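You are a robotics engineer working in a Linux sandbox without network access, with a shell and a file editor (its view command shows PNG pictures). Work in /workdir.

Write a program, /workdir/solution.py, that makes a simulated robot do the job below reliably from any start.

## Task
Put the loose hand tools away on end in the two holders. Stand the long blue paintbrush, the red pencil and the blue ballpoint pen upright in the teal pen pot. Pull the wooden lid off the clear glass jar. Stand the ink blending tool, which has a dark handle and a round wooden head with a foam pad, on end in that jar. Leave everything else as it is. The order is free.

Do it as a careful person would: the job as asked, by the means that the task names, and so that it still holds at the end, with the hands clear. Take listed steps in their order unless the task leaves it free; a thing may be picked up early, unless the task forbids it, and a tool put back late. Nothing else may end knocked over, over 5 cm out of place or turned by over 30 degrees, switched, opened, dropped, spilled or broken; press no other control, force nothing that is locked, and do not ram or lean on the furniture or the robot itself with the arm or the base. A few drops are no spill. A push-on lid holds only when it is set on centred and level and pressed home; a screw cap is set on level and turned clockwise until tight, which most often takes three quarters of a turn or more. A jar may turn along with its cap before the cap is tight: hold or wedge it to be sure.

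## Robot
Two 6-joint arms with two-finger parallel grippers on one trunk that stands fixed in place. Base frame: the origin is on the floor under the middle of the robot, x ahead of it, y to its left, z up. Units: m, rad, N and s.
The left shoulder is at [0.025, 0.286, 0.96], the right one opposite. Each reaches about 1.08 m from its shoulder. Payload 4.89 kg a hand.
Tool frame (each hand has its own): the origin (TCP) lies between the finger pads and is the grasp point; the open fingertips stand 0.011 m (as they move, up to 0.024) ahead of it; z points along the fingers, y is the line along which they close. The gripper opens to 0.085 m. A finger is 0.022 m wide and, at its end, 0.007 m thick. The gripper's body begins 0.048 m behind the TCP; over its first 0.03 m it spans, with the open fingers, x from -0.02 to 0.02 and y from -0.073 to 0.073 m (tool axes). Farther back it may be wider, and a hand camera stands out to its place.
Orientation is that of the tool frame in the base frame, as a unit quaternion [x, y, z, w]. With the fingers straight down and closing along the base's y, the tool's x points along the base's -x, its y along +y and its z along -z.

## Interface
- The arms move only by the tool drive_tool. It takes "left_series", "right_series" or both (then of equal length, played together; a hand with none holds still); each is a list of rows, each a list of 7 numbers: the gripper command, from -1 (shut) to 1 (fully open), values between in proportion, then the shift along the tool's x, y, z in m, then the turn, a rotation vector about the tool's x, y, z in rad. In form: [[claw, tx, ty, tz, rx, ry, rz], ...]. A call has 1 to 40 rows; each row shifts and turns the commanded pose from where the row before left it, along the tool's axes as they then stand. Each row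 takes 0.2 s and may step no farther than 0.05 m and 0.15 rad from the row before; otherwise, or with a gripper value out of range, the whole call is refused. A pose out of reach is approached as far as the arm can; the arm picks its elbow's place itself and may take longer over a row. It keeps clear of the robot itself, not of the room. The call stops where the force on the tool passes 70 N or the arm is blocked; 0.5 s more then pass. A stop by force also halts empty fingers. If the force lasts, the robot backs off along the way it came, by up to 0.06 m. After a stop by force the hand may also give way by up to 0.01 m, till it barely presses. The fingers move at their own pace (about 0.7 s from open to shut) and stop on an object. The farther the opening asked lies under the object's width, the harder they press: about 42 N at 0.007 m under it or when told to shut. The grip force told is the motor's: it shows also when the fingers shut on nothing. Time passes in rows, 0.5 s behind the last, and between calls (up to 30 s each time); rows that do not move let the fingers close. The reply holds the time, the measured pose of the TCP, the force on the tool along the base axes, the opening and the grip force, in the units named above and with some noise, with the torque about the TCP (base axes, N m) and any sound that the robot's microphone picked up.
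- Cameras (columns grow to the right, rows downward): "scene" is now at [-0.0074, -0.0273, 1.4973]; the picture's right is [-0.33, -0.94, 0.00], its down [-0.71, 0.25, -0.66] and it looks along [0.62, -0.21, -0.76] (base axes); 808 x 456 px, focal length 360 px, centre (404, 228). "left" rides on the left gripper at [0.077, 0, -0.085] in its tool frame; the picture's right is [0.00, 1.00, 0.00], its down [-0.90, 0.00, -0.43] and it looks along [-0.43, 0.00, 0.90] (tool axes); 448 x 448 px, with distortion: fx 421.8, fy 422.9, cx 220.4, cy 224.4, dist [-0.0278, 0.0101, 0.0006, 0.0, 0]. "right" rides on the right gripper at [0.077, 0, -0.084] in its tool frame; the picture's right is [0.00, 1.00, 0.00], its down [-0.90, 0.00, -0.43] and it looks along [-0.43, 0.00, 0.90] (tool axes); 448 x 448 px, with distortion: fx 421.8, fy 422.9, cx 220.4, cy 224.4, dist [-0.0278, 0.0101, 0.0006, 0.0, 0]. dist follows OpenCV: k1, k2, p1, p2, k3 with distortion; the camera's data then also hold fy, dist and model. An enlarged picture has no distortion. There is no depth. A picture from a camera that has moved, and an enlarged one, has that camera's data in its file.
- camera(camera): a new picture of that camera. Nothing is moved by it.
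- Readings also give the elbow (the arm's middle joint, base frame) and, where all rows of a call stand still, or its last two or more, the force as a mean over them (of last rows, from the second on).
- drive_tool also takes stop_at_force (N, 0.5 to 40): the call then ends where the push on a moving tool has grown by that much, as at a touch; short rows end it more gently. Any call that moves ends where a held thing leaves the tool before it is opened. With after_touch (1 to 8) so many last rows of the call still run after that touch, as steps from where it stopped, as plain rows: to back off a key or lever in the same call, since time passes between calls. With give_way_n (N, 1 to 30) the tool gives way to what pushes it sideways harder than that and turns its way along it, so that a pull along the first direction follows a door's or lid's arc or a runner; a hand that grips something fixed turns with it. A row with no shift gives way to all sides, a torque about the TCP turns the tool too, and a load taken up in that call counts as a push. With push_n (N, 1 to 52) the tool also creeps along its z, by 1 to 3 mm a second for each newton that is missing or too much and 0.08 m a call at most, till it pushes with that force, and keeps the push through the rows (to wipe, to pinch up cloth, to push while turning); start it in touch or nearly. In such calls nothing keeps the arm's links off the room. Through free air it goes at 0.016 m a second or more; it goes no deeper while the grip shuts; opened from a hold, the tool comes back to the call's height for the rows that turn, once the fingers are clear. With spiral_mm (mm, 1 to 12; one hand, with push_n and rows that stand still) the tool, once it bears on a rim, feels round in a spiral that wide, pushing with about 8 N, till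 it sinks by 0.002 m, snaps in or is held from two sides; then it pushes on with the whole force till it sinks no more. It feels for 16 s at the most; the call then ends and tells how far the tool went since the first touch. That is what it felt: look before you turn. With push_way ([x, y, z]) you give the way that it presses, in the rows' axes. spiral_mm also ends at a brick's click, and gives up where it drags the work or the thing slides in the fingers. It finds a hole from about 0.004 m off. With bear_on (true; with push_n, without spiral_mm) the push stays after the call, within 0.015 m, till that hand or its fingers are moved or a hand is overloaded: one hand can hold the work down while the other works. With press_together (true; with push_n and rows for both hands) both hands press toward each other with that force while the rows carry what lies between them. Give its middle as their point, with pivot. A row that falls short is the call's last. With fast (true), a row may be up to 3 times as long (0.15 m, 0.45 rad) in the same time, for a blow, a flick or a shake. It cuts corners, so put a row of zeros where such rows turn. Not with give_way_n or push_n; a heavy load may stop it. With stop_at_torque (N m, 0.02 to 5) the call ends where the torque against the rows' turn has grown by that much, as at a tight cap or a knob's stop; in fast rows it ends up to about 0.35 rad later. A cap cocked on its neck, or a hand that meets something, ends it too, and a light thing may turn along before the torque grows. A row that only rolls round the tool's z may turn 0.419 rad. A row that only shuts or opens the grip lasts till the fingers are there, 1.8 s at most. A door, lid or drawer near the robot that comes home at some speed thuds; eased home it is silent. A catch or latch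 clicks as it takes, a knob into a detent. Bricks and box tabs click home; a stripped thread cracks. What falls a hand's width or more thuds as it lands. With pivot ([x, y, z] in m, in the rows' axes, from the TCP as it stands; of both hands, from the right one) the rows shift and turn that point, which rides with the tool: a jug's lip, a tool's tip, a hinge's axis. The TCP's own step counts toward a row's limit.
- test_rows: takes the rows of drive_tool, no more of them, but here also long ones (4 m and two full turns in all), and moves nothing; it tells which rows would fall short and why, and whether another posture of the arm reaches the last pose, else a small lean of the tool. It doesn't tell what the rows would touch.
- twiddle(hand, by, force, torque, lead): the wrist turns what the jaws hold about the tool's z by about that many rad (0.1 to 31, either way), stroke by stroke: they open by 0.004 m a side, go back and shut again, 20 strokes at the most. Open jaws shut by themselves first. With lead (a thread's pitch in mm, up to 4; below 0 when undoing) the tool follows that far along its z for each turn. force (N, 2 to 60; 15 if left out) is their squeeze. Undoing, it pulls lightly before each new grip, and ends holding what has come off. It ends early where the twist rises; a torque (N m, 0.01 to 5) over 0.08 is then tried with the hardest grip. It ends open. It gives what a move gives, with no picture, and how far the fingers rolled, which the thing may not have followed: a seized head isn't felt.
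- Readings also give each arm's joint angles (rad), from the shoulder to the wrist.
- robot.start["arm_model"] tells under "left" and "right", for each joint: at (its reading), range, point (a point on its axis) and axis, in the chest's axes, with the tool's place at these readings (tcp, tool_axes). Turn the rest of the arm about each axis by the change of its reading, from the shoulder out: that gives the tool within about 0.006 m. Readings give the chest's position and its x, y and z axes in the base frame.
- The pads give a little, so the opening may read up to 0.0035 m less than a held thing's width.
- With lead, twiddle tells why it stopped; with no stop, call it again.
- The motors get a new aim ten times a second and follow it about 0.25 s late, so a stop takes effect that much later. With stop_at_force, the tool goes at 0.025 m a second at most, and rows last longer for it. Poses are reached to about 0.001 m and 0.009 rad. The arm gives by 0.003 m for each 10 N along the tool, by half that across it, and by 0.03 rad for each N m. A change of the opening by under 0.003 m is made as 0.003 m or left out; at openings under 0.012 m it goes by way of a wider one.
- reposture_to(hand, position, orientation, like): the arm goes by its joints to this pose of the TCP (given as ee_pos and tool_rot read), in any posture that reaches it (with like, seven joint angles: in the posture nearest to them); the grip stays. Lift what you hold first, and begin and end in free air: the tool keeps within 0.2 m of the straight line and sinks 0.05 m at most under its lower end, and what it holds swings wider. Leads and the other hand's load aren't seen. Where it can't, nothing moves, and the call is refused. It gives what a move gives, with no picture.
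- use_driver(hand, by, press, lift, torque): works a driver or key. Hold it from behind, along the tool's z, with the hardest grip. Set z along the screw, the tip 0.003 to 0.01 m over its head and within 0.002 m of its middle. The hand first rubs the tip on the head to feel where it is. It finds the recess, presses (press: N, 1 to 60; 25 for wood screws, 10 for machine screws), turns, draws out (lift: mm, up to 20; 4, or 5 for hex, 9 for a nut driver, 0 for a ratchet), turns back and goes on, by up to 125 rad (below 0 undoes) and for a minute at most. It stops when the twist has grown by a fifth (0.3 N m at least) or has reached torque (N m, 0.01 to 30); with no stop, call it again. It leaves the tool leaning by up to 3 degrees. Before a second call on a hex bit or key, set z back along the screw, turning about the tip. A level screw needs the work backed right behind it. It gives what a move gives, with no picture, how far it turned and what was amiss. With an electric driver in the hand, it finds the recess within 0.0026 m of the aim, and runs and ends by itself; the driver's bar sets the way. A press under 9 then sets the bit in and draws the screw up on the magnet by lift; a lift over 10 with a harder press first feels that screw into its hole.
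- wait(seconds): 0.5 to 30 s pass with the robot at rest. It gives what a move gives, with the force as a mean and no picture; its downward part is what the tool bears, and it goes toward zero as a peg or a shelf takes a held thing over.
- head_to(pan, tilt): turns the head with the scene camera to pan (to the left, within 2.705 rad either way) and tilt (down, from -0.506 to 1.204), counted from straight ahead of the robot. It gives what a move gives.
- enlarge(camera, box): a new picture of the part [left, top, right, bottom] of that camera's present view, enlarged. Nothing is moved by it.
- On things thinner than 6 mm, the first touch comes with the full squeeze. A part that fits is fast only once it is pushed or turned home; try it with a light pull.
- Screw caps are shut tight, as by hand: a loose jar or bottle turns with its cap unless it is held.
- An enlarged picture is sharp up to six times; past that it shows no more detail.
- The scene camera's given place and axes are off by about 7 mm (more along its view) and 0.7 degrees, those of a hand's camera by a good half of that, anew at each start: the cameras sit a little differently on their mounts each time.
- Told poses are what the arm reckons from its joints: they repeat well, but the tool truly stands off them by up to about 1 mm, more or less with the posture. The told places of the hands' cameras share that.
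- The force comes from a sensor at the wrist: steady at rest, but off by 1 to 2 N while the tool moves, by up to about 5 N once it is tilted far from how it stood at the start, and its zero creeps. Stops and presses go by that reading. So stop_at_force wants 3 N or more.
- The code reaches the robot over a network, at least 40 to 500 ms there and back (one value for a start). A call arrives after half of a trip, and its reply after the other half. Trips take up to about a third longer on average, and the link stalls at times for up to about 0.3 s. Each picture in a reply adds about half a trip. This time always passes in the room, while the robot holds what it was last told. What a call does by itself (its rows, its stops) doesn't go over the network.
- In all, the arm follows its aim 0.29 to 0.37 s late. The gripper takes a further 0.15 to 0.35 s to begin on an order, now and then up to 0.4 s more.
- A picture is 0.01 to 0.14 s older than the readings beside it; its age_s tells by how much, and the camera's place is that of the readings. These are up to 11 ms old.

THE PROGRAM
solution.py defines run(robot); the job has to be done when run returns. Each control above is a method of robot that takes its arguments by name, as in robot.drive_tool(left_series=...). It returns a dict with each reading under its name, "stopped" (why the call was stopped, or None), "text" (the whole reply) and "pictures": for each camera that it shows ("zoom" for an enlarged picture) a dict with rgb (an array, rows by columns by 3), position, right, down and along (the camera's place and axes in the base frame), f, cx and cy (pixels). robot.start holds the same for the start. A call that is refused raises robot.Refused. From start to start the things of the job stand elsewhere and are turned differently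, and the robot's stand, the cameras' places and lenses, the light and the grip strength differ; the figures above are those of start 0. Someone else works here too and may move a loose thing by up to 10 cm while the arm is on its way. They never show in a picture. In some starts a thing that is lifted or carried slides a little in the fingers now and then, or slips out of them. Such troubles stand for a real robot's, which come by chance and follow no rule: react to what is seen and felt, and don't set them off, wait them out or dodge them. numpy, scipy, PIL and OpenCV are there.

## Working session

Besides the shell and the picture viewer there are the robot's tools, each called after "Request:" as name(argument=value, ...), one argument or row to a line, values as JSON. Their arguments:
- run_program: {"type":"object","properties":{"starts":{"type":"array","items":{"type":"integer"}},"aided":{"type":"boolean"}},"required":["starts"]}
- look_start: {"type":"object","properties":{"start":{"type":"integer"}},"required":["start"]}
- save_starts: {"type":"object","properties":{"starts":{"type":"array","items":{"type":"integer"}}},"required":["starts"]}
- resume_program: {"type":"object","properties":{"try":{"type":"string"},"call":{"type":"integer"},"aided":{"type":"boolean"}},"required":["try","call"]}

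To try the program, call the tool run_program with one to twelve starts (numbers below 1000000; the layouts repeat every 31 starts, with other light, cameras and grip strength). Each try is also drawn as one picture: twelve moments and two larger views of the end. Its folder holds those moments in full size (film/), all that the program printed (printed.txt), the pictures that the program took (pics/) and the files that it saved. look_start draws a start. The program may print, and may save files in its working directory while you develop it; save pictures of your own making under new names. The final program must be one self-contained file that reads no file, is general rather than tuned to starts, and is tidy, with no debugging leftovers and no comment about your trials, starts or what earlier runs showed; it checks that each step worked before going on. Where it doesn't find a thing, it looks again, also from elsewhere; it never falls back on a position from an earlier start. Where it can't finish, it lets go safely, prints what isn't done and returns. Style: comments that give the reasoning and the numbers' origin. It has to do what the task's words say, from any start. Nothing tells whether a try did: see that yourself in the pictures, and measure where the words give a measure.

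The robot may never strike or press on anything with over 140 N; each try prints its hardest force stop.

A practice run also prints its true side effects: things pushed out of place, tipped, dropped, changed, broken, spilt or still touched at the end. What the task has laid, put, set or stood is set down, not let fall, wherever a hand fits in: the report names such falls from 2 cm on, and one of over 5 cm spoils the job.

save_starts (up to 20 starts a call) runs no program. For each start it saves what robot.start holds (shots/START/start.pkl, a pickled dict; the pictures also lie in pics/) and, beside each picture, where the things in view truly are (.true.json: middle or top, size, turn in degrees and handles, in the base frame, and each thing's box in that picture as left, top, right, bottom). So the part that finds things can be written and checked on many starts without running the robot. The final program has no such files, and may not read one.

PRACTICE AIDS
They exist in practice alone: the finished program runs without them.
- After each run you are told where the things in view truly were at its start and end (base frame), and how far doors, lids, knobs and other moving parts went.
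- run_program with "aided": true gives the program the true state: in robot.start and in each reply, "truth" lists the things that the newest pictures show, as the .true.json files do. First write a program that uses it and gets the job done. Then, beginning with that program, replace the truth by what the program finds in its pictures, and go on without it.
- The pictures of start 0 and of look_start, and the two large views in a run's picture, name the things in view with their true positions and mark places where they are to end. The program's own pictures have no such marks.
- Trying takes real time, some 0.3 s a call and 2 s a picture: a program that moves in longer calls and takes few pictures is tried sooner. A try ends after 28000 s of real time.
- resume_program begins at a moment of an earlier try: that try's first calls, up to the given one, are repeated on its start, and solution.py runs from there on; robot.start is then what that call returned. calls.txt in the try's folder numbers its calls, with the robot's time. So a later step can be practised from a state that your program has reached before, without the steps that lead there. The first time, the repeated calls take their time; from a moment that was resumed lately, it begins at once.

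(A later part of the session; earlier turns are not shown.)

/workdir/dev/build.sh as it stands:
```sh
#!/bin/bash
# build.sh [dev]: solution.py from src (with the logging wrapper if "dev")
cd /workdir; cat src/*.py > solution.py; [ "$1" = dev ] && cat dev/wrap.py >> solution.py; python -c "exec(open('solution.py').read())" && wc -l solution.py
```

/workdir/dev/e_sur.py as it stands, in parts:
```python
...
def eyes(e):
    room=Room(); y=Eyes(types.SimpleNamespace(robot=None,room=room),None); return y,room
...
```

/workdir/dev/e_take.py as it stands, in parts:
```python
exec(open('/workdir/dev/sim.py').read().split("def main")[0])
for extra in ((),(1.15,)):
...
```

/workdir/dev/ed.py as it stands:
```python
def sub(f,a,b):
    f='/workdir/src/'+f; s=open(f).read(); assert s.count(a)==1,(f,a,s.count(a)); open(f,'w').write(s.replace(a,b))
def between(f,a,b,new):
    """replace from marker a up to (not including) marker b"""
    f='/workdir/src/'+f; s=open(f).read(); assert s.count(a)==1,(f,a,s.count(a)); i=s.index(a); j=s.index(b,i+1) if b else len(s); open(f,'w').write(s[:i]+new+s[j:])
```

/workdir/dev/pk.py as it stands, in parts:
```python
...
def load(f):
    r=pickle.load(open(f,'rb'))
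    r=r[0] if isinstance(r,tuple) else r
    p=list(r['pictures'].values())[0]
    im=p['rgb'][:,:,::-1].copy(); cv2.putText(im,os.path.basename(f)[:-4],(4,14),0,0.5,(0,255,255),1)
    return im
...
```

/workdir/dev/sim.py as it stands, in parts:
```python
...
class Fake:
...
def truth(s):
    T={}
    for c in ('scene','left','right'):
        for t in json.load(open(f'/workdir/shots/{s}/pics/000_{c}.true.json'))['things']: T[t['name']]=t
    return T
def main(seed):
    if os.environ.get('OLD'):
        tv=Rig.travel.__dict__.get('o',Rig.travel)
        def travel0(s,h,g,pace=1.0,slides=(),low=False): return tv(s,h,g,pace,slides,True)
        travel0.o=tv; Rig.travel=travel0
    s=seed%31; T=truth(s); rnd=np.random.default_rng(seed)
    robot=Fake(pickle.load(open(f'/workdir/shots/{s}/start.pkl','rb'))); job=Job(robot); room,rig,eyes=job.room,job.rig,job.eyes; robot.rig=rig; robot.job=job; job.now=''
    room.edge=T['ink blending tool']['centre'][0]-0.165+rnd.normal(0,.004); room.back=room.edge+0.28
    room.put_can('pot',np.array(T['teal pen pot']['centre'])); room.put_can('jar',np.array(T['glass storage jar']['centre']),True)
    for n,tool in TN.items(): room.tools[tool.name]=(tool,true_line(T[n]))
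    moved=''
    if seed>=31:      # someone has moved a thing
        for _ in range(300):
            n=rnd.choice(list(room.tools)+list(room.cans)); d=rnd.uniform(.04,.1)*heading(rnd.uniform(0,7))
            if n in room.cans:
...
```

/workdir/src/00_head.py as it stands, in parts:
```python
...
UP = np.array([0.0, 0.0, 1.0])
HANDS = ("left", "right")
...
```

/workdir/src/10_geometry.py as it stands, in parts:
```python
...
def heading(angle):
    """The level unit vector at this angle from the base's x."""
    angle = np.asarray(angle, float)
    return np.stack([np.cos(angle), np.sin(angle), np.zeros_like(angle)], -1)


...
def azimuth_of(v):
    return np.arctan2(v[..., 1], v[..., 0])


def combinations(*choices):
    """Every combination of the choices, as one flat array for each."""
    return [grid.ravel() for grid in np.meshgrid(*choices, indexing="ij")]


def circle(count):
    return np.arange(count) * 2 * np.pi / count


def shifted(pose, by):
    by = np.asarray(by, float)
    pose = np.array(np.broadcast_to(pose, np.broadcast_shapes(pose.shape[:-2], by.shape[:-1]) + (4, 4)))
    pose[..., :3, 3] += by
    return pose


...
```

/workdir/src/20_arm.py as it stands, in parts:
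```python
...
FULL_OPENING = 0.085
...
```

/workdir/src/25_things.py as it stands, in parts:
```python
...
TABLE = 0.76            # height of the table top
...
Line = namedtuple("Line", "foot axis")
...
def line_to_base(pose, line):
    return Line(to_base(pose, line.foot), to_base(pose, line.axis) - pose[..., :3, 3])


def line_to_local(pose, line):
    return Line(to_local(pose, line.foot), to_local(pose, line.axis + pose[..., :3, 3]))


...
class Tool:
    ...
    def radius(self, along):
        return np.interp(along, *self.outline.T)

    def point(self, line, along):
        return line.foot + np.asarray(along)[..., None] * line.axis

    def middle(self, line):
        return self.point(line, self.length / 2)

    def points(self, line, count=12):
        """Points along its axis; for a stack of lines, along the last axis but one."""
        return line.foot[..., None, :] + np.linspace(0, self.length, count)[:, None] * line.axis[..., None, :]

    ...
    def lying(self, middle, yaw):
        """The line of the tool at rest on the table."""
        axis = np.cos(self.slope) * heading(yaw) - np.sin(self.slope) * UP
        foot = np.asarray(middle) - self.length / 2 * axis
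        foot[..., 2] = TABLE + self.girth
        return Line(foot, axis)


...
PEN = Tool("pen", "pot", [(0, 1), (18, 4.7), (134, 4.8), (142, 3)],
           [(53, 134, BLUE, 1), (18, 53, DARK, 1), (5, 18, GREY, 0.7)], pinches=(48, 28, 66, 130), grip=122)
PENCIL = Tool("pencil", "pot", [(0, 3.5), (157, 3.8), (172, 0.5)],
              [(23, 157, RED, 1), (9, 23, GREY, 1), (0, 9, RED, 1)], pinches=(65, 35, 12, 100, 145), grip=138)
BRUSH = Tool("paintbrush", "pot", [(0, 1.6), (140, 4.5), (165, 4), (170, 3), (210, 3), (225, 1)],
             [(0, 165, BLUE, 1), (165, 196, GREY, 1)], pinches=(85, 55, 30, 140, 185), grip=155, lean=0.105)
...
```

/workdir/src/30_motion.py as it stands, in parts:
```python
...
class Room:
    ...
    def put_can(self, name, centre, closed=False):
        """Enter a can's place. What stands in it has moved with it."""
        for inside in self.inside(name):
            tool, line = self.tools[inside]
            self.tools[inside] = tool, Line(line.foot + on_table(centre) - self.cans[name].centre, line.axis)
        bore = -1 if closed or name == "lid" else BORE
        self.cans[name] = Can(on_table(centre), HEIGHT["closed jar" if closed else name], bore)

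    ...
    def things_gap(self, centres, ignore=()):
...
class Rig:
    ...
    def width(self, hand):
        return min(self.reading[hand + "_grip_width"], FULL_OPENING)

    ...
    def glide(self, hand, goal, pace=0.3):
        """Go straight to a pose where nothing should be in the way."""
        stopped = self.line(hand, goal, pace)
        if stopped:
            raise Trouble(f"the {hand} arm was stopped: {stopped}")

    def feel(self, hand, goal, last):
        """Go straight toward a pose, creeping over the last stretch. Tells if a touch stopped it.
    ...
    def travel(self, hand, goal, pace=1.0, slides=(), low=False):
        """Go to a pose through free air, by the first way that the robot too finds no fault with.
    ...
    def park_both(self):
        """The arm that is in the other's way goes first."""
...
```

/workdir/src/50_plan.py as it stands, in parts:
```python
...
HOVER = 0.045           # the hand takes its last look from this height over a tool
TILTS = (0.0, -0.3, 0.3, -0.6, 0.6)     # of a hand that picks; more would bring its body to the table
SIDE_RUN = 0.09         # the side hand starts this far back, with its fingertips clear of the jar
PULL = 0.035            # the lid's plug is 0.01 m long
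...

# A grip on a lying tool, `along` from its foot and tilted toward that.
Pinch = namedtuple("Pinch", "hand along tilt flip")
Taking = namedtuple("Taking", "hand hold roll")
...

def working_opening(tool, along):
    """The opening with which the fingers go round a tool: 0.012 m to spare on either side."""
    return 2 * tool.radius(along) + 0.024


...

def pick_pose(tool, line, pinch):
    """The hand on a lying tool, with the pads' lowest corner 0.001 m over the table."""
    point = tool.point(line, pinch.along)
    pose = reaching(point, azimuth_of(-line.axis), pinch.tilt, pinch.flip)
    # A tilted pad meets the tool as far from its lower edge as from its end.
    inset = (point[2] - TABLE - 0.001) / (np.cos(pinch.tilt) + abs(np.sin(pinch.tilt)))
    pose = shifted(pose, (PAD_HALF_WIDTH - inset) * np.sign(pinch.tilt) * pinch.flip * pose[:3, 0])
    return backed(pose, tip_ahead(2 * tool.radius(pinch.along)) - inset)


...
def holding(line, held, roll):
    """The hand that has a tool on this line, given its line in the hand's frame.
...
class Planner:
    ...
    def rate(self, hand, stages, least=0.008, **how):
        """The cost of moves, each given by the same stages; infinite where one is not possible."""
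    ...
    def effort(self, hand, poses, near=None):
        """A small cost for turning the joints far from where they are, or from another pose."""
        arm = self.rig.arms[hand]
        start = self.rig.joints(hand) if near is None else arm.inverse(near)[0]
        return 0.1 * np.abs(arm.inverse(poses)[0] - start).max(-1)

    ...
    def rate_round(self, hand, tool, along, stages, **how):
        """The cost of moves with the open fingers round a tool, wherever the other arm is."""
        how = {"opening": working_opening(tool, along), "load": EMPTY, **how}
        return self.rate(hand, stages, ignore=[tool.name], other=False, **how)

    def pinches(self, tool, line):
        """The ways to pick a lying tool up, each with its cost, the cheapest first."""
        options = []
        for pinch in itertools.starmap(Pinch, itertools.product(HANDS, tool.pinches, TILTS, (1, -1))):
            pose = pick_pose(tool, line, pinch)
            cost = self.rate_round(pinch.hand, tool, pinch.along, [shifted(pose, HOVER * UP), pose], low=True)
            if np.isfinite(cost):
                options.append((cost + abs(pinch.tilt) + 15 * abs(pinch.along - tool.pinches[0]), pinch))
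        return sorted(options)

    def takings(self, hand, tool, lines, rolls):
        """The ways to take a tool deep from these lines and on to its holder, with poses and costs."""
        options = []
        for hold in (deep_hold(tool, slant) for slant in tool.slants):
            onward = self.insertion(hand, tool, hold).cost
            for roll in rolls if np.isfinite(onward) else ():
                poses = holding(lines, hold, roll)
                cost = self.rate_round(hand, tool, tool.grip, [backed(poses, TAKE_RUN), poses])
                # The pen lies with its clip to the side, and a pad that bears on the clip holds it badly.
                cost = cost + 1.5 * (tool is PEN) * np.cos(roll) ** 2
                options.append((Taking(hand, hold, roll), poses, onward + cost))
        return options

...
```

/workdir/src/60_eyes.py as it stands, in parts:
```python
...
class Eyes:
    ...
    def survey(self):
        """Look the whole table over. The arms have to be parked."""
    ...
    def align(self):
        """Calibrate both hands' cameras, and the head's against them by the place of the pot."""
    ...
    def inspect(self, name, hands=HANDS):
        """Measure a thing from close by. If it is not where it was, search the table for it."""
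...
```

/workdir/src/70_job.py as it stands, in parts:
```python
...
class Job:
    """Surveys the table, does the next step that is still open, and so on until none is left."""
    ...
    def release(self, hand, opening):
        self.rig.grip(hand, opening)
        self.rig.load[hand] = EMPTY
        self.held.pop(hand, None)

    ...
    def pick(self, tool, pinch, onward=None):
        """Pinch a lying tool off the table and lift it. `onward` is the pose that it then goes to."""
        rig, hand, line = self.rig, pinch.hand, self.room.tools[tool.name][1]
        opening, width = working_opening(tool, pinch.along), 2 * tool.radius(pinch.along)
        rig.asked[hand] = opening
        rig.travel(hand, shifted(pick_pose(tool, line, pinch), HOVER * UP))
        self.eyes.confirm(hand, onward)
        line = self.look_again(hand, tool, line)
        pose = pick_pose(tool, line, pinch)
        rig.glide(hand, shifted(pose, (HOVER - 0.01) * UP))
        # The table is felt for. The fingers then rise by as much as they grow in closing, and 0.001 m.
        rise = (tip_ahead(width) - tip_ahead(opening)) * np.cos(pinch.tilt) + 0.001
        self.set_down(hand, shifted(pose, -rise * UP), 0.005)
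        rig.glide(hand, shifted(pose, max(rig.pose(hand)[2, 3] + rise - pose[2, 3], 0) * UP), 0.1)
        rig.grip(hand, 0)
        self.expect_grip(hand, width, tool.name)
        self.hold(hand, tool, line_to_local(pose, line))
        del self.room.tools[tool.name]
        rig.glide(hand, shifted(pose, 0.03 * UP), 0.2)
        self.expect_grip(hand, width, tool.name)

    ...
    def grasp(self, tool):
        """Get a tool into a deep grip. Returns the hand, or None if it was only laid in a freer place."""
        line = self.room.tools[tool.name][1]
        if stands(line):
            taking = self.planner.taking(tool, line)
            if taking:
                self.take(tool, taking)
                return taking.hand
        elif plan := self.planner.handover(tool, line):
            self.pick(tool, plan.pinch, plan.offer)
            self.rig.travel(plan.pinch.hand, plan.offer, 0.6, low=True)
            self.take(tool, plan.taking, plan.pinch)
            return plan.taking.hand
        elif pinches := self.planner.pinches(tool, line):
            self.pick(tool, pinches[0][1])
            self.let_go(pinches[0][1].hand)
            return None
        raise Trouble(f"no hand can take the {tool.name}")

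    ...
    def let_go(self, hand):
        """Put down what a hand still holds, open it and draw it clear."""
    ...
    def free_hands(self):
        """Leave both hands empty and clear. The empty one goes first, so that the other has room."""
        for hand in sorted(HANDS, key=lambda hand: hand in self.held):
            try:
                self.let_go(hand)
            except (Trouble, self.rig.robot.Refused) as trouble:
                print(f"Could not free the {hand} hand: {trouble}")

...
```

```bash
cd /workdir && for s in 543 544 545 542; do echo "== $s"; awk 'NR>=84 && NR<=130 {printf "%s:%s%s ", $1, $2, substr($4,1,1)}' runs/048_start$s/calls.txt; echo; done; diff src_v11/50_plan.py src/50_plan.py | head -150; cat dev/wrap.py
```

```text
== 543
84:161.0d 85:164.1d 86:165.6d 87:168.1d 88:168.2t 89:172.0d 90:172.5t 91:175.6d 92:176.0t 93:180.5d 94:180.6c 95:181.3t 96:185.2d 97:190.4d 98:194.7d 99:196.2d 100:198.1d 101:198.2t 102:202.9d 103:202.9e 104:203.2e 105:203.5e 106:210.9t 107:214.4d 108:214.5c 109:214.9t 110:218.4d 111:218.6t 112:222.1d 113:222.1c 114:224.2d 115:231.3d 116:233.3d 117:236.8d 118:238.5d 119:242.0d 120:242.1t 121:243.8d 122:243.9t 123:247.4d 124:247.5e 125:247.7e 126:247.9e 127:257.0t 128:260.3d 129:260.4c 130:260.8t 
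== 544
84:186.8d 85:189.3d 86:192.6d 87:194.1d 88:196.7d 89:197.1t 90:201.0d 91:201.6t 92:207.7d 93:213.2d 94:217.3d 95:219.1d 96:221.1d 97:221.5t 98:225.5d 99:225.8e 100:226.4e 101:227.1e 102:236.2t 103:239.6d 104:239.9c 105:240.6t 106:243.9d 107:244.4t 108:249.1d 109:249.4c 110:251.7d 111:258.8d 112:261.3d 113:264.4d 114:266.1d 115:269.8d 116:270.1t 117:271.8d 118:272.2t 119:276.9d 120:277.1e 121:277.8e 122:278.4e 123:288.7t 124:292.1d 125:292.5c 126:293.2t 127:296.5d 128:297.0t 129:301.9d 130:302.1c 
== 545
84:173.3d 85:176.4d 86:177.9d 87:180.4d 88:180.5t 89:184.4d 90:184.6t 91:188.8d 92:194.1d 93:197.9d 94:199.4d 95:201.3d 96:201.5t 97:205.4d 98:205.5e 99:205.8e 100:206.1e 101:216.7t 102:220.2d 103:220.3c 104:220.8t 105:224.2d 106:224.5t 107:228.0d 108:228.1c 109:230.2d 110:237.1d 111:239.2d 112:242.1d 113:243.6d 114:247.1d 115:247.3t 116:248.8d 117:248.9t 118:252.5d 119:252.6e 120:252.9e 121:253.2e 122:265.4t 123:268.5d 124:268.6c 125:269.0t 126:272.1d 127:272.4t 128:275.5d 129:275.8c 130:277.9d 
== 542
84:172.5d 85:175.7d 86:177.4d 87:180.0d 88:180.3t 89:184.1d 90:184.7t 91:187.6d 92:188.0t 93:191.3d 94:191.5c 95:192.1t 96:195.3d 97:200.8d 98:205.1d 99:206.8d 100:208.8d 101:209.1t 102:214.3d 103:214.5e 104:214.9e 105:215.4e 106:222.8t 107:226.2d 108:226.4c 109:227.1t 110:230.6d 111:230.9t 112:234.9d 113:235.2c 114:237.4d 115:244.5d 116:246.8d 117:247.1t 118:251.3d 119:251.5c 120:252.1t 121:256.4d 122:258.6d 123:265.5d 124:270.1d 125:271.7d 126:274.0d 127:274.2t 128:277.3d 129:277.5e 130:277.9e 
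10d9
< LIFT = 0.018            # the jar is carried just clear of the lying rods, which are 0.01 m thick
16,18c15,21
< # The heights of the fingertips when a hand takes a can from above. On the closed jar they stay
< # 0.003 m above the glass.
< TIP_HEIGHT = {"lid": HEIGHT["closed jar"] - LID_RIM + 0.003, "jar": HEIGHT["jar"] - 0.022}
---
> # The jar is carried just clear of the lying rods, which are 0.01 m thick. Only if there is no such
> # way, it goes over the lid and the lying ink tool (0.032 m), or else over the pot.
> LIFTS = (0.018, 0.045, 0.112)
> 
> # How far the fingertips reach down a can that is taken from above. On the closed jar they stay
> # 0.003 m above the glass, and on the lying lid 0.007 m above the table, which lets them tilt.
> GRIP_DEPTH = {"closed jar": LID_RIM - 0.003, "jar": 0.022, "lid": HEIGHT["lid"] - 0.007}
25c28,29
< Opening = namedtuple("Opening", "top_hand grip way side")
---
> Carry = namedtuple("Carry", "hand grip way lift")
> Opening = namedtuple("Opening", "carry side")
32a37,41
> def with_least_lift(plan):
>     """What a planning function gives for the least lift of the jar at which it finds a way, or None."""
>     return next(filter(None, map(plan, LIFTS)), None)
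> 
> 
70,73d78
< def can_pose(centre, what, azimuth, tilt, flip):
<     return backed(reaching(centre + TIP_HEIGHT[what] * UP, azimuth, tilt, flip), tip_ahead(2 * CAN_RADIUS))
< 
< 
297,298c302,304
<     def top_grips(self, hand, centre, what):
<         """Poses that take the jar or its lid from above, and their costs, the cheapest first."""
---
>     def top_grips(self, hand, name):
>         """Poses that take the jar or the lid from above, and their costs, the cheapest first."""
>         can = self.room.cans[name]
300,301c306,308
<         poses = can_pose(centre, what, azimuth, tilt, flip)
<         cost = self.rate_top(hand, poses) + tilt + np.where((tilt == 0) & (flip == -1), np.inf, 0)
---
>         tips = can.centre + (can.height - GRIP_DEPTH[self.room.kind(name)]) * UP
>         poses = backed(reaching(tips, azimuth, tilt, flip), tip_ahead(2 * CAN_RADIUS))
>         cost = self.rate_top(hand, poses, name) + tilt + np.where((tilt == 0) & (flip == -1), np.inf, 0)
305c312
<     def rate_top(self, hand, poses):
---
>     def rate_top(self, hand, poses, name="jar"):
307c314
<                          opening=FULL_OPENING, load=EMPTY, ignore=["jar"], other=False)
---
>                          opening=FULL_OPENING, load=EMPTY, ignore=[name], low=name == "lid", other=False)
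309,310c316,317
<     def jar_way(self, hand, grip, start, goal):
<         """The points of the cheapest low way for the jar, which keeps its turn, or None."""
---
>     def jar_way(self, hand, grip, start, goal, lift):
>         """The points of the cheapest way for the jar, which keeps its turn, at this lift; or None."""
315,317c322,325
<         rods = [name for name, (_, line) in self.room.tools.items() if name != INK.name and not stands(line)]
<         room = np.minimum(self.room.free_radius(points, own + rods),
<                           self.room.things_gap(points + (HEIGHT["jar"] + LIFT) * UP, own)) - CAN_RADIUS
---
>         under = [name for name in [*self.room.cans, *self.room.tools]
>                  if self.room.top(name) < TABLE + lift - 0.005]
>         room = np.minimum(self.room.free_radius(points, own + under),
>                           self.room.things_gap(points + (HEIGHT["jar"] + lift) * UP, own)) - CAN_RADIUS
322,324c330,332
<         over_rods = self.room.free_radius(points, own) - CAN_RADIUS < np.minimum(room, 0.01)
<         poses = shifted(grip, points - start + LIFT * UP)
<         cost = (1 + over_rods + 3 * np.clip(1 - room / 0.04, 0, 2) ** 2
---
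>         over_things = self.room.free_radius(points, own) - CAN_RADIUS < np.minimum(room, 0.01)
>         poses = shifted(grip, points - start + lift * UP)
>         cost = (1 + over_things + 3 * np.clip(1 - room / 0.04, 0, 2) ** 2
335c343
<     def opening(self):
---
>     def opening(self, lift):
351c359
<             grips, grip_cost = self.top_grips(top_hand, home, "lid")
---
>             grips, grip_cost = self.top_grips(top_hand, "jar")
366,368c374,375
<                 way = self.jar_way(top_hand, grips[pick], home, spot) if total[pick] < best[0] else None
<                 if way:
<                     best = total[pick], Opening(top_hand, grips[pick], way, side)
---
>                 if total[pick] < best[0] and (way := self.jar_way(top_hand, grips[pick], home, spot, lift)):
>                     best = total[pick], Opening(Carry(top_hand, grips[pick], way, lift), side)
380,381c387,388
<     def lid_rest(self, hand, grip, start, keep_free):
<         """A pose for laying the lid on the table, well away from all else, or None.
---
>     def lid_rest(self, hand, grip, start, lane):
>         """A pose for laying the lid on the table, near by but away from all else, or None.
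383c390,391
<         `grip` is the hand's pose when the lid is on the jar at `start`.
---
>         `grip` is the pose that the hand would have if the lid lay on the table at `start`.
>         `lane` leads from the jar's own place to where it is now, and stays free.
385,386c393
<         spots = self.room.spots(0.03)
<         room = np.minimum(self.room.free_radius(spots), self.room.things_gap(spots + 0.005 * UP) - 0.01)
---
>         spots = self.room.spots(0.015)
388,390c395,398
<         for a, b in zip(keep_free, keep_free[1:]):
<             lane = segment_distance(spots, a, b) - CAN_RADIUS
<             room, apart = np.minimum(room, lane), np.minimum(apart, lane)
---
>         room = np.minimum(self.room.free_radius(spots), apart - 0.01)
>         for a, b in zip(lane, lane[1:]):
>             room = np.minimum(room, segment_distance(spots, a, b) - CAN_RADIUS)
>         apart = np.minimum(apart, flat_distance(spots, lane[0]) - CAN_RADIUS)
393c401
<         poses = shifted(turned(grip, turn[:, None] * UP, start), spots[index] - start - LID_DROP * UP)
---
>         poses = shifted(turned(grip, turn[:, None] * UP, start), spots[index] - start)
397c405
<         cost += 2.5 * flat_distance(spots[index], start) + 0.1 * np.abs(turn)
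---
>         cost += 5 * flat_distance(spots[index], start) + 0.1 * np.abs(turn)
400,402c408,423
<     def jar_move(self, start, goal):
<         """The hand, its grip and the way for carrying the jar, or None."""
<         options = []
---
>     def lid_grip(self):
>         """The hand and the pose that take the lid off the table, or None."""
>         options = [(cost, hand, grip) for hand in HANDS for grip, cost in zip(*self.top_grips(hand, "lid"))]
>         return min(options, key=lambda option: option[0])[1:] if options else None
> 
>     def jar_place(self, home):
>         """The jar's old place or, if something has got there, a free one well within 0.05 m; or None."""
>         aside, azimuth = combinations((0, 0.012, 0.024, 0.036), circle(12))
>         spots = home + aside[:, None] * heading(azimuth)
>         gap = self.room.things_gap(spots + 0.005 * UP, ["jar"] + self.room.inside("jar")) - CAN_RADIUS
>         free = (gap > 0.004) & (spots[:, 0] >= min(home[0], self.room.edge + CAN_RADIUS))
>         return spots[free][np.argmin(aside[free])] if free.any() else None
> 
>     def jar_move(self, goal, lift):
>         """How to carry the jar to a place at this lift, or None."""
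>         start, options = self.room.cans["jar"].centre, []
404c425
<             grips, cost = self.top_grips(hand, start, "jar" if self.room.jar_is_open() else "lid")
---
>             grips, cost = self.top_grips(hand, "jar")
409,411c430,431
<             way = self.jar_way(hand, grip, start, goal)


# ======================= development wrapper (not part of the program) =======================
import pickle, sys, time, traceback
np.set_printoptions(precision=4, suppress=True, linewidth=200)
TRUE_NAME = {'paintbrush': 'art brush', 'pot': 'teal pen pot', 'jar': 'glass storage jar', 'closed jar': 'lid'}
class Spy:
    def __init__(s, robot):
        s.r = robot; s.start = robot.start; s.Refused = robot.Refused; s.T = {}; s.log = []; s.n = 0; s.last = robot.start
        s.note(robot.start)
    def note(s, r):
        tr = r.get('truth') or []
        if isinstance(tr, dict): tr = tr.get('things', [])
        for t in tr: s.T[t['name']] = t
    def __getattr__(s, k):
        f = getattr(s.r, k)
        def g(**kw):
            s.n += 1
            r = f(**kw); s.note(r)
            if 'left_ee_pos' in r: s.last = r
            if k in ('camera', 'enlarge'):
                p = dict(list(r['pictures'].values())[0]); p['rgb'] = cv2.imencode('.jpg', p['rgb'], [cv2.IMWRITE_JPEG_QUALITY, 98, cv2.IMWRITE_JPEG_SAMPLING_FACTOR, cv2.IMWRITE_JPEG_SAMPLING_FACTOR_444])[1]
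                st = [fr.name for fr in traceback.extract_stack() if fr.name in ('survey','align','inspect','calibrate','watch','confirm','check_holder','pick','take','take_jar')]
                j = JOB[0]
                s.log.append(dict(n=s.n, tag='/'.join(st), cam=kw['camera'], pic=p, truth=dict(s.T), mount=dict(j.eyes.mount), head_shift=j.eyes.head_shift,
                                  poses={h: j.rig.pose(h) for h in HANDS}, held={h: (t.name, t not in TOOLS, tuple(l)) for h, (t, l) in j.held.items()},
                                  tools={n: (t not in TOOLS, tuple(l)) for n, (t, l) in j.room.tools.items()}, cans={n: tuple(c) for n, c in j.room.cans.items()}))
                say('pic', len(s.log) - 1, kw['camera'], '/'.join(st))
            elif r.get('stopped') or 'heard' in r.get('text', ''):
                say('  stop', str(r.get('stopped'))[:60], [l for l in r['text'].split('\n') if 'heard' in l])
            return r
        return g
JOB = []; SPY = []; OUT = []
def say(*a):
    OUT.append('%3d %5.0f ' % (SPY[0].n, SPY[0].last.get('clock', 0)) + ' '.join(str(x) for x in a))
def true_c(name):
    t = SPY[0].T.get(TRUE_NAME.get(name, name))
    return None if t is None else np.array(t['centre'])
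def err(p, name, k=2):
    c = true_c(name)
    return '' if c is None or p is None else 'err' + str(((np.asarray(p) - c)[:k] * 1000).round(1))
def hook(owner, name, after):
    f = owner[name] if isinstance(owner, dict) else getattr(owner, name)
    def g(*a, **k):
        t0 = time.process_time()
        r = f(*a, **k)
        try: after(r, time.process_time() - t0, *a, **k)
        except Exception as e: say('hook', name, repr(e))
        return r
    if isinstance(owner, dict): owner[name] = g
    else: setattr(owner, name, g)
G = globals(); SC = []
hook(G, 'find_centre', lambda r, t, *a, **k: SC.append(round(r[1], 2)))
def _can(r, t, s, pictures, kind, near, reach):
    say('  can', kind, SC[-len(pictures):], None if r is None else r[:2], err(r, kind), 'reach', np.max(reach))
hook(Eyes, 'fit_can', _can)
def _tools(r, t, s, pictures, near, reach):
    say('  tools', ' | '.join('%s%s %s %s' % (n[:6], ' up' * stands(l), TS.get((n, l.foot.tobytes())), err(TOOL_NAMED[n].middle(l), n)) for n, l in r.items()), '%.1fs' % t)
TS = {}
def _ts(r, t, p, tool, *a, **k):
    if r[0] is not None: TS[tool.name, r[0].foot.tobytes()] = round(r[1], 2)
hook(G, 'find_lying', _ts); hook(G, 'find_standing', _ts)
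hook(Eyes, 'spot_tools', _tools)
hook(G, 'find_again', lambda r, t, p, tool, line: say('  again', tool.name, round(r[1], 2), err(tool.middle(r[0]), tool.name), 'moved', ((tool.middle(r[0]) - tool.middle(line)) * 1000).round(1)))
hook(G, 'find_held', lambda r, t, p, tool, pose, e: say('  held', tool.name, round(r[1], 2), 'foot moved', ((r[0].foot - e.foot) * 1000).round(1), 'swing %.1f' % np.degrees(angle_between(r[0].axis, e.axis)), err(tool.middle(line_to_base(pose, r[0])), tool.name, 3), 'prior', err(tool.middle(line_to_base(pose, e)), tool.name, 3)))
hook(G, 'find_upright', lambda r, t, p, tool, c, e=None: say('  upright', tool.name, round(r[1], 2), 'lean %.0f' % np.degrees(angle_between(r[0].axis, UP)), err(tool.middle(r[0]), tool.name, 3), 'prior', err(tool.middle(e), tool.name, 3) if e else ''))
hook(G, 'find_mount', lambda r, t, v, g: say('  mount', (r[0].ravel() * 1000).round(1), 'agree %.2f' % r[1], len(v), '%.1fs' % t))
hook(Eyes, 'measure_strip', lambda r, t, s, p: say('  strip %.3f %.3f' % (s.room.edge, s.room.back)))
hook(Rig, 'grip', lambda r, t, s, hand, o: say('  grip', hand, '%.3f -> %.4f' % (o, r)))
hook(Rig, 'feel', lambda r, t, s, hand, goal, last: say('  feel', hand, r, 'short', ((s.pose(hand) - goal)[:3, 3] * 1000).round(1), 'last %.0f' % (last * 1000), 'F', s.force(hand).round(1)))
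hook(Planner, 'handover', lambda r, t, s, tool, line: say('  handover', tool.name, r and '%s @%.3f t%.1f f%d' % r.pinch, r and r.offer[:3, 3], r and 'slant %.2f roll %.1f' % (np.arcsin(-r.taking.hold.axis[0]), r.taking.roll), '%.1fs' % t))
hook(Planner, 'opening', lambda r, t, s: say('  opening', r and (r.top_hand, 'tilt %.2f' % angle_between(r.grip[:3, 2], -UP), [w[:2] for w in r.way]), '%.1fs' % t))
def announce(name):
    f = getattr(Job, name)
    def g(s, *a, **k):
        say(name.upper(), *[getattr(x, 'name', x if isinstance(x, str) else '') for x in a])
        try: return f(s, *a, **k)
        except Trouble as e:
            say('TROUBLE in', name, e); raise
    setattr(Job, name, g)
for _n in ('open_jar', 'lay_lid', 'return_jar', 'put_away', 'pick', 'take', 'insert', 'let_go', 'check'): announce(_n)
def run(robot):
    for l in (JOB, SPY, OUT): l.clear()
    spy = Spy(robot); SPY.append(spy); t0 = time.time(); c0 = time.process_time()
    job = Job(spy); JOB.append(job)
    try: job.work()
    except Exception:
        OUT.append(traceback.format_exc()); print(traceback.format_exc()[-700:])
    print('calls', spy.n, 'pics', len(spy.log), 'real %.0f cpu %.0f' % (time.time() - t0, time.process_time() - c0))
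    open('trace.txt', 'w').write('\n'.join(OUT) + '\n'); pickle.dump(spy.log, open('log.pkl', 'wb'))
```

```bash
cd /workdir && grep -h "jar" runs/03[3-6]*/printed.txt runs/04[2468]*/printed.txt | cut -c1-110 | sort | uniq -c; cat > solution.py <<'EOF'
import numpy as np
def run(robot):
    s=robot.start
    print(s.get('right_ee_pos'), s.get('right_grip_width'))
    for t in s.get('truth') or []: print('start',t['name'],t['centre'])
    r=robot.camera(camera='right')
    for t in r.get('truth') or []: print('now',t['name'],t['centre'])
EOF
```

```text
      1 Could not pull the lid off the jar: the lid did not come off
      1 Could not pull the lid off the jar: the right arm was stopped: stopped in row 17 (right hand): the held thing 
      1 Could not pull the lid off the jar: the right arm was stopped: stopped in row 21 (right hand): the held thing 
      1 Could not pull the lid off the jar: the right arm was stopped: stopped in row 30 (right hand): the held thing 
      7 Could not put the jar back in its place: something is in the jar's place
      3 Could not put the jar back in its place: the jar is not in the right hand
      1 Could not put the jar back in its place: the jar is not where it was
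      2 Could not put the jar back in its place: the right hand did not get round the jar
      2 Could not put the jar back in its place: the right hand met something too soon on its way down
      7 Could not put the jar back in its place: there is no way back for the jar
      1 Could not stand the ink blending tool in the jar: no clear way for the left arm
      3 Could not stand the ink blending tool in the jar: the ink blending tool cannot be brought into the jar
      1 Could not stand the pencil in the pot: the jar has been moved
      2 Not done: put the jar back in its place
```

Request:
resume_program(
  try="048_start543",
  call=116,
  aided=true,
)

```text
start 543: the program ran to its end; ended at 233 s after 1 calls; force stops 0; side effects: button jar was pushed out of place; picture: runs/049_start543/film.png
truly, at the start (base frame, m): art brush middle [0.632, -0.003, 0.765], turned 54.0 degrees; teal pen pot middle [0.78, -0.255, 0.809], turned 154.0 degrees; pencil middle [0.826, -0.09, 0.764], turned -89.0 degrees; pen middle [0.638, -0.29, 0.765], turned -80.0 degrees; glass storage jar middle [0.695, -0.454, 0.807], turned -103.0 degrees; ink blending tool middle [0.744, 0.26, 0.775], turned -90.0 degrees; lid middle [0.695, -0.454, 0.857], turned -103.0 degrees
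truly, at the end (base frame, m): art brush middle [0.632, -0.003, 0.765], turned 54.0 degrees; teal pen pot middle [0.78, -0.255, 0.809], turned 154.0 degrees; pencil middle [0.826, -0.09, 0.764], turned -89.0 degrees; pen middle [0.638, -0.29, 0.765], turned -80.0 degrees; glass storage jar middle [0.633, -0.087, 0.807], turned -103.0 degrees; ink blending tool middle [0.744, 0.26, 0.775], turned -90.0 degrees; lid middle [0.645, 0.164, 0.773], turned -103.0 degrees; bottom page margin middle [0.941, -0.171, 0.762], turned to 0.0 degrees (shut -150.0, open 150.0); beige camera print card middle [1.0, 0.006, 0.762], turned -90.0 degrees; blue banner die-cut middle [0.994, 0.054, 0.762], turned -90.0 degrees; lower page margin middle [0.986, -0.171, 0.762], turned to -0.0 degrees (shut -150.0, open 150.0); dark brown paper strip middle [1.024, -0.075, 0.763], its own corners [[1.154, 0.004, 0.762], [0.891, -0.149, 0.762], [0.894, -0.154, 0.762], [1.157, 0.0, 0.762]], 100% lying open; yellow ticket die-cut middle [1.007, 0.09, 0.763], turned -90.0 degrees; yellow tab die-cut middle [1.033, 0.035, 0.763], turned -90.0 degrees; blue and white label middle [1.082, 0.037, 0.762], turned -90.0 degrees; scrapbook page middle [1.092, -0.17, 0.762], turned -90.0 degrees
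truly, parts that move: embossing folder lid turns from 0 (shut) to 78 (open) degrees: -0 at the start, -0 to -0 on the way, -0 at the end; press bed slides from 0 (shut) to 165 (open) mm: 0 at the start, 0 to 0 on the way, 0 at the end; press crank turns from 0 (shut) to 360 (open) degrees: 0 at the start, 0 to 0 on the way, 0 at the end; bottom page margin turns from -150 (shut) to 150 (open) degrees: 0 at the start, 0 to 0 on the way, 0 at the end; lower page margin turns from -150 (shut) to 150 (open) degrees: -0 at the start, -0 to -0 on the way, -0 at the end
[0.7017, -0.0436, 0.8444] 0.0
start art brush [0.632, -0.003, 0.765]
start teal pen pot [0.78, -0.255, 0.809]
start pencil [0.826, -0.09, 0.764]
start pen [0.638, -0.29, 0.765]
start glass storage jar [0.633, -0.087, 0.807]
start ink blending tool [0.744, 0.26, 0.775]
start lid [0.645, 0.164, 0.773]
start bottom page margin [0.941, -0.171, 0.762]
start beige camera print card [1.0, 0.006, 0.762]
start blue banner die-cut [0.994, 0.054, 0.762]
start lower page margin [0.986, -0.171, 0.762]
start dark brown paper strip [1.024, -0.075, 0.763]
start yellow ticket die-cut [1.007, 0.09, 0.763]
start yellow tab die-cut [1.033, 0.035, 0.763]
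start scrapbook page [1.092, -0.17, 0.762]
start green tip glue bottle [1.12, -0.065, 0.775]
now art brush [0.632, -0.003, 0.765]
now teal pen pot [0.78, -0.255, 0.809]
now pencil [0.826, -0.09, 0.764]
now pen [0.638, -0.29, 0.765]
now glass storage jar [0.633, -0.087, 0.807]
now ink blending tool [0.744, 0.26, 0.775]
now lid [0.645, 0.164, 0.773]
now bottom page margin [0.941, -0.171, 0.762]
now beige camera print card [1.0, 0.006, 0.762]
now blue banner die-cut [0.994, 0.054, 0.762]
now lower page margin [0.986, -0.171, 0.762]
now dark brown paper strip [1.024, -0.075, 0.763]
now yellow ticket die-cut [1.007, 0.09, 0.763]
now yellow tab die-cut [1.033, 0.035, 0.763]
now scrapbook page [1.092, -0.17, 0.762]
now green tip glue bottle [1.12, -0.065, 0.775]
```

```bash
cd /workdir && cp solution.py dev/probe.py && dev/build.sh && ls runs/049_start543 runs/049_start543/pics | tail -20
```

```text
2331 solution.py
runs/049_start543:
calls.txt
film
film.png
pics
printed.txt
solution.py

runs/049_start543/pics:
143_right.json
143_right.png
```

```bash
cd /workdir && export OMP_NUM_THREADS=1 OPENBLAS_NUM_THREADS=1
python - <<'EOF'
exec(open('dev/ed.py').read())
sub('50_plan.py','''SIDE_RUN = 0.09 ''','''SKEWS = (0.0, -0.35, 0.35, -0.7, 0.7, -1.0, 1.0)    # of that hand; at more the pads would jam on a rod
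SIDE_RUN = 0.09 ''')
sub('50_plan.py','''# A grip on a lying tool, `along` from its foot and tilted toward that.
Pinch = namedtuple("Pinch", "hand along tilt flip")''','''# A grip on a lying tool, `along` from its foot and tilted toward that. With a skew the hand is
# turned that far from the tool's line, and the shutting pads swing the tool round.
Pinch = namedtuple("Pinch", "hand along tilt flip skew")''')
sub('50_plan.py','''def working_opening(tool, along):
    """The opening with which the fingers go round a tool: 0.012 m to spare on either side."""
    return 2 * tool.radius(along) + 0.024
''','''def working_opening(tool, along, skew=0.0):
    """The opening with which the fingers go round a tool: 0.012 m to spare on either side."""
    return min((2 * tool.radius(along) + 0.024) / np.cos(skew), FULL_OPENING)
''')
sub('50_plan.py','''def pick_pose(tool, line, pinch):''','''def pinched(tool, line, pinch):
    """The line of a lying tool once the pads have shut on it."""
    axis = Rotation.from_rotvec(pinch.skew * UP).apply(line.axis)
    return Line(tool.point(line, pinch.along) - pinch.along * axis, axis)


def pick_pose(tool, line, pinch):''')
sub('50_plan.py','''azimuth_of(-line.axis), pinch.tilt''','''azimuth_of(-line.axis) + pinch.skew, pinch.tilt''')
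between('50_plan.py','''    def pinches(self, tool, line):''','''    def takings(''','''    def pinches(self, tool, line, skews=(0.0,)):
        """The ways to pick a lying tool up, each with its cost, the cheapest first."""
        options, choices = [], itertools.product(HANDS, tool.pinches, TILTS, (1, -1), skews)
        for pinch in itertools.starmap(Pinch, choices):
            swung = tool.points(pinched(tool, line, pinch))
            if pinch.skew and self.room.things_gap(swung, [tool.name]).min() < tool.girth:
                continue
            pose, opening = pick_pose(tool, line, pinch), working_opening(tool, pinch.along, pinch.skew)
            cost = self.rate_round(pinch.hand, tool, pinch.along, [shifted(pose, HOVER * UP), pose],
                                   opening=opening, low=True)
            cost += abs(pinch.tilt) + 15 * abs(pinch.along - tool.pinches[0]) + 6 * abs(pinch.skew)
            if np.isfinite(cost):
                options.append((cost, pinch))
        return sorted(options)

''')
sub('70_job.py','''working_opening(tool, pinch.along), 2 * tool.radius(pinch.along)''','''working_opening(tool, pinch.along, pinch.skew), 2 * tool.radius(pinch.along)''')
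sub('70_job.py','''line_to_local(pose, line))''','''line_to_local(pose, pinched(tool, line, pinch)))''')
sub('70_job.py','''        elif pinches := self.planner.pinches(tool, line):
''','''        elif pinches := self.planner.pinches(tool, line, SKEWS):
            # Far out or among other things a hand cannot turn every way, so it may have to come askew.
''')
EOF
cat > dev/r548.py <<'EOF'
exec(open('/workdir/dev/sim.py').read().split("def main")[0])
s=21; T=truth(s)
robot=Fake(pickle.load(open(f'/workdir/shots/{s}/start.pkl','rb'))); job=Job(robot); room,rig,eyes=job.room,job.rig,job.eyes; robot.rig=rig; robot.job=job; job.now=''
room.edge=T['ink blending tool']['centre'][0]-0.165; room.back=room.edge+0.28
room.put_can('pot',np.array([.826,-.065,0])); room.put_can('jar',np.array([.816,-.168,0]))
rig.park_both()
P=job.planner
for tool,y in ((PENCIL,-.103),(PEN,0.1),(PEN,-.4)):
  for x in (0.96,1.035,1.08):
    out=[]; t=time.time()
    for yaw in circle(12):
        line=tool.lying(np.array([x,y,0]),yaw); room.tools={tool.name:(tool,line)}
        p=P.pinches(tool,line,SKEWS)
        out.append('%5.2f/%.1f'%(p[0][1].skew,abs(p[0][1].tilt)) if p else '    -    ')
    print(tool.name[:6].ljust(6),y,x,*out,'%.1fs'%((time.time()-t)/12))
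EOF
python dev/r548.py
```

```text
pencil -0.103 0.96 -0.35/0.3  0.00/0.3  0.00/0.3 -0.35/0.3  0.70/0.6  0.00/0.3 -0.35/0.3  0.00/0.3  0.00/0.3 -0.35/0.3  0.70/0.3  0.00/0.3 0.3s
pencil -0.103 1.035 -0.35/0.3  0.00/0.3 -0.35/0.3     -         -      0.35/0.6  0.70/0.3  0.00/0.3     -         -         -      1.00/0.3 0.3s
pencil -0.103 1.08     -         -         -         -         -         -         -         -         -         -         -         -     0.3s
pen    0.1 0.96  0.00/0.3  0.00/0.6 -0.35/0.6  0.35/0.3  0.00/0.3  0.00/0.3  0.00/0.6  0.00/0.6  0.00/0.6  0.35/0.3  0.00/0.3  0.00/0.3 0.3s
pen    0.1 1.035  0.00/0.6     -         -         -         -      0.00/0.3  0.00/0.6 -0.35/0.6     -         -         -         -     0.3s
pen    0.1 1.08     -         -         -         -         -         -         -         -         -         -         -         -     0.3s
pen    -0.4 0.96  0.00/0.0  0.00/0.0  0.00/0.0  0.00/0.0  0.00/0.3  0.00/0.3  0.00/0.3  0.00/0.3  0.00/0.3  0.00/0.0  0.00/0.0  0.00/0.0 0.3s
pen    -0.4 1.035  0.00/0.3  0.00/0.3 -0.35/0.3     -      0.35/0.3  0.00/0.3  0.00/0.3  0.00/0.3 -0.35/0.3     -      0.35/0.3  0.00/0.3 0.3s
pen    -0.4 1.08  0.00/0.3     -         -         -         -      0.35/0.3  0.00/0.3  0.00/0.3     -         -         -         -     0.3s
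```

```bash
cd /workdir && export OMP_NUM_THREADS=1 OPENBLAS_NUM_THREADS=1 && sed -i 's/^P=job.planner/P=job.planner; TILTS=eval(sys.argv[1]); CLUTTER=float(sys.argv[2])/; s/for x in (0.96,1.035,1.08)/for x in (1.0,1.035,1.07)/' dev/r548.py && python dev/r548.py "(0,-.3,.3,-.6,.6,-.45,.45,-.8,.8)" 0.05; echo; python dev/r548.py "(0,-.3,.3,-.6,.6,-.45,.45,-.8,.8)" 0.02
```

```text
pencil -0.103 1.0  0.00/0.5  0.00/0.5  0.00/0.5 -0.70/0.5  0.70/0.5  0.00/0.5  0.35/0.5  0.00/0.5  0.00/0.5 -0.70/0.5  0.70/0.6  0.00/0.5 0.6s
pencil -0.103 1.035  0.00/0.5  0.00/0.5  0.00/0.5 -1.00/0.5     -      0.35/0.6  0.35/0.5  0.00/0.5  0.00/0.5 -1.00/0.5     -      0.35/0.5 0.5s
pencil -0.103 1.07  0.35/0.5  0.00/0.5 -0.70/0.5     -         -         -      0.00/0.5  0.00/0.5     -         -         -      1.00/0.5 0.5s
pen    0.1 1.0  0.00/0.5  0.00/0.6 -0.70/0.5  0.70/0.5  0.00/0.5  0.00/0.5  0.00/0.5  0.00/0.6 -0.70/0.6  0.70/0.5  0.00/0.5  0.00/0.5 0.4s
pen    0.1 1.035  0.00/0.5 -0.35/0.5     -      1.00/0.5  0.00/0.5  0.00/0.5  0.00/0.5 -0.35/0.6     -         -      0.35/0.5  0.00/0.5 0.4s
pen    0.1 1.07     -         -         -         -         -      0.00/0.5  0.00/0.5     -         -         -         -         -     0.4s
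pen    -0.4 1.0  0.00/0.3  0.00/0.3  0.00/0.3  0.35/0.5  0.00/0.5  0.00/0.5  0.00/0.5  0.00/0.5  0.00/0.5 -0.35/0.5  0.00/0.5  0.00/0.3 0.5s
pen    -0.4 1.035  0.00/0.3  0.00/0.5  0.00/0.5 -0.70/0.5  0.00/0.5  0.00/0.5  0.00/0.5  0.00/0.5  0.00/0.5 -0.70/0.5  0.00/0.5  0.00/0.5 0.4s
pen    -0.4 1.07  0.00/0.5  0.00/0.5 -0.35/0.5     -      0.35/0.5  0.00/0.5  0.00/0.3  0.00/0.5 -0.35/0.5     -      0.70/0.5  0.00/0.5 0.4s

pencil -0.103 1.0  0.00/0.5  0.00/0.5  0.00/0.6 -0.35/0.8  0.00/0.8  0.00/0.6  0.00/0.6  0.00/0.6  0.00/0.8 -0.35/0.8  0.00/0.8  0.00/0.6 0.5s
pencil -0.103 1.035  0.00/0.5  0.00/0.6  0.00/0.8 -0.70/0.8  0.35/0.8  0.00/0.6  0.00/0.6  0.00/0.6  0.00/0.8 -0.70/0.8  0.00/0.8  0.00/0.6 0.5s
pencil -0.103 1.07  0.00/0.6  0.00/0.6  0.00/0.8 -0.70/0.8     -      0.35/0.6  0.00/0.5  0.00/0.6  0.00/0.8 -0.70/0.8     -      0.35/0.6 0.5s
pen    0.1 1.0  0.00/0.5  0.00/0.6 -0.35/0.6  0.35/0.8  0.00/0.8  0.00/0.6  0.00/0.6  0.00/0.8 -0.35/0.6  0.35/0.8  0.00/0.6  0.00/0.5 0.4s
pen    0.1 1.035  0.00/0.6  0.00/0.8 -0.70/0.8  0.70/0.8  0.00/0.8  0.00/0.6  0.00/0.6  0.00/0.8 -0.70/0.8  0.70/0.8  0.00/0.8  0.00/0.6 0.4s
pen    0.1 1.07  0.00/0.6 -0.35/0.8 -1.00/0.8  1.00/0.8  0.00/0.8  0.00/0.6  0.00/0.6 -0.35/0.6 -1.00/0.8  1.00/0.8  0.00/0.8  0.00/0.6 0.4s
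pen    -0.4 1.0  0.00/0.3  0.00/0.3  0.00/0.5 -0.35/0.8  0.00/0.6  0.00/0.5  0.00/0.5  0.00/0.5  0.00/0.6 -0.35/0.6  0.00/0.5  0.00/0.3 0.5s
pen    -0.4 1.035  0.00/0.3  0.00/0.5  0.00/0.8 -0.70/0.6  0.00/0.6  0.00/0.6  0.00/0.6  0.00/0.6  0.00/0.8 -0.70/0.6  0.00/0.6  0.00/0.5 0.4s
pen    -0.4 1.07  0.00/0.5  0.00/0.6  0.00/0.8 -0.70/0.8  0.35/0.8  0.00/0.8  0.00/0.6  0.00/0.8  0.00/0.8 -0.70/0.8  0.35/0.8  0.00/0.6 0.4s
```

```bash
cd /workdir && export OMP_NUM_THREADS=1 OPENBLAS_NUM_THREADS=1 && python - <<'EOF'
exec(open('dev/ed.py').read())
sub('50_plan.py','''SKEWS = (0.0, -0.35, 0.35, -0.7, 0.7, -1.0, 1.0)    # of that hand; at more the pads would jam on a rod
''','')
sub('50_plan.py','''# The jar is carried just clear''','''# Far out or among other things a hand cannot turn every way. There it may also take a tilt in
# between, and come askew to the tool as far as the open pads still go round it.
ALL_TILTS = TILTS + (-0.45, 0.45)
SKEWS = (0.0, -0.35, 0.35, -0.7, 0.7, -1.0, 1.0)

# The jar is carried just clear''')
sub('50_plan.py','''def pinches(self, tool, line, skews=(0.0,)):''','''def pinches(self, tool, line, tilts=TILTS, skews=(0.0,)):''')
sub('50_plan.py','''tool.pinches, TILTS, (1, -1), skews)''','''tool.pinches, tilts, (1, -1), skews)''')
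sub('70_job.py','''self.planner.pinches(tool, line, SKEWS):
            # Far out or among other things a hand cannot turn every way, so it may have to come askew.
''','''self.planner.pinches(tool, line, ALL_TILTS, SKEWS):
''')
EOF
cat > dev/x30.py <<'EOF'


# ---- experiment: skewed pinches, on the strip and far out on the mat
import traceback
def run(robot):
    job=Job(robot); rig,room,eyes,P=job.rig,job.room,job.eyes,job.planner
    TRUE={'paintbrush':'art brush'}
    def true(tool,pic):
        for t in pic.get('truth') or []:
            if t['name']==TRUE.get(tool.name,tool.name): return t
    rig.park_both(); eyes.survey(); eyes.align(); rig.park_both(); eyes.survey()
    rnd=np.random.default_rng(int(room.cans['pot'].centre[0]*1e4))
    def trial(tool,skew,tilts,far):
        eyes.inspect(tool.name); rig.park_both()
        line=room.tools[tool.name][1]
        ps=P.pinches(tool,line,tilts,(skew,-skew))
        if not ps: print(tool.name,skew,'no pinch at',tool.middle(line).round(3)); return
        pinch=ps[0][1]; hand=pinch.hand
        job.pick(tool,pinch)
        l=line_to_base(rig.pose(hand),job.held[hand][1]); t=true(tool,robot.camera(camera=hand))
        print(tool.name,'at',tool.middle(line).round(3),'%s @%.3f t%.2f f%d s%.2f'%pinch,'w %.4f'%rig.width(hand),
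              t and ('err',((np.array(t['centre'])-tool.middle(l))*1000).round(0),'yaw %.0f'%((t['yaw']-np.degrees(azimuth_of(l.axis))+90)%180-90)))
        if far:
            held=job.held[hand][1]
            x,y,yaw,roll=combinations((room.back+0.07,),np.arange(-.25,.05,.03),circle(24),(0,np.pi))
            axis=heading(yaw); mid=np.stack([x,y,0*x+TABLE+tool.girth],-1)
            poses=holding(Line(mid-tool.length/2*axis,axis),held,roll)
            cost=P.rate(hand,[shifted(poses,.06*UP),poses],low=True)+P.effort(hand,poses)
            if np.isfinite(cost).any():
                pose=poses[np.argmin(cost)]; rig.travel(hand,shifted(pose,.08*UP),.5,low=True)
                rig.feel(hand,shifted(pose,-.004*UP),.015); job.release(hand,.03); rig.glide(hand,shifted(rig.pose(hand),.08*UP))
                print('  laid far',mid[np.argmin(cost)].round(3),np.degrees(yaw[np.argmin(cost)])); return
            print('  no far place')
        job.let_go(hand)
    tools=[PENCIL,PEN,BRUSH]; rnd.shuffle(tools)
    for tool,skew,tilts,far in ((tools[0],1.0,(-.45,.45),False),(tools[1],.7,(-.45,.45),True),(tools[1],.7,ALL_TILTS,False),(tools[2],.35,(-.45,.45),True),(tools[2],1.0,ALL_TILTS,False)):
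        try: trial(tool,skew,tilts,far)
        except Exception as e:
            print(tool.name,skew,'FAILED',repr(e)[:150] if isinstance(e,Trouble) else traceback.format_exc()[-400:]); job.free_hands()
        rig.park_both(); eyes.survey()
EOF
dev/build.sh && cat dev/x30.py >> solution.py && python -c "exec(open('solution.py').read())"
```

```text
2348 solution.py
```

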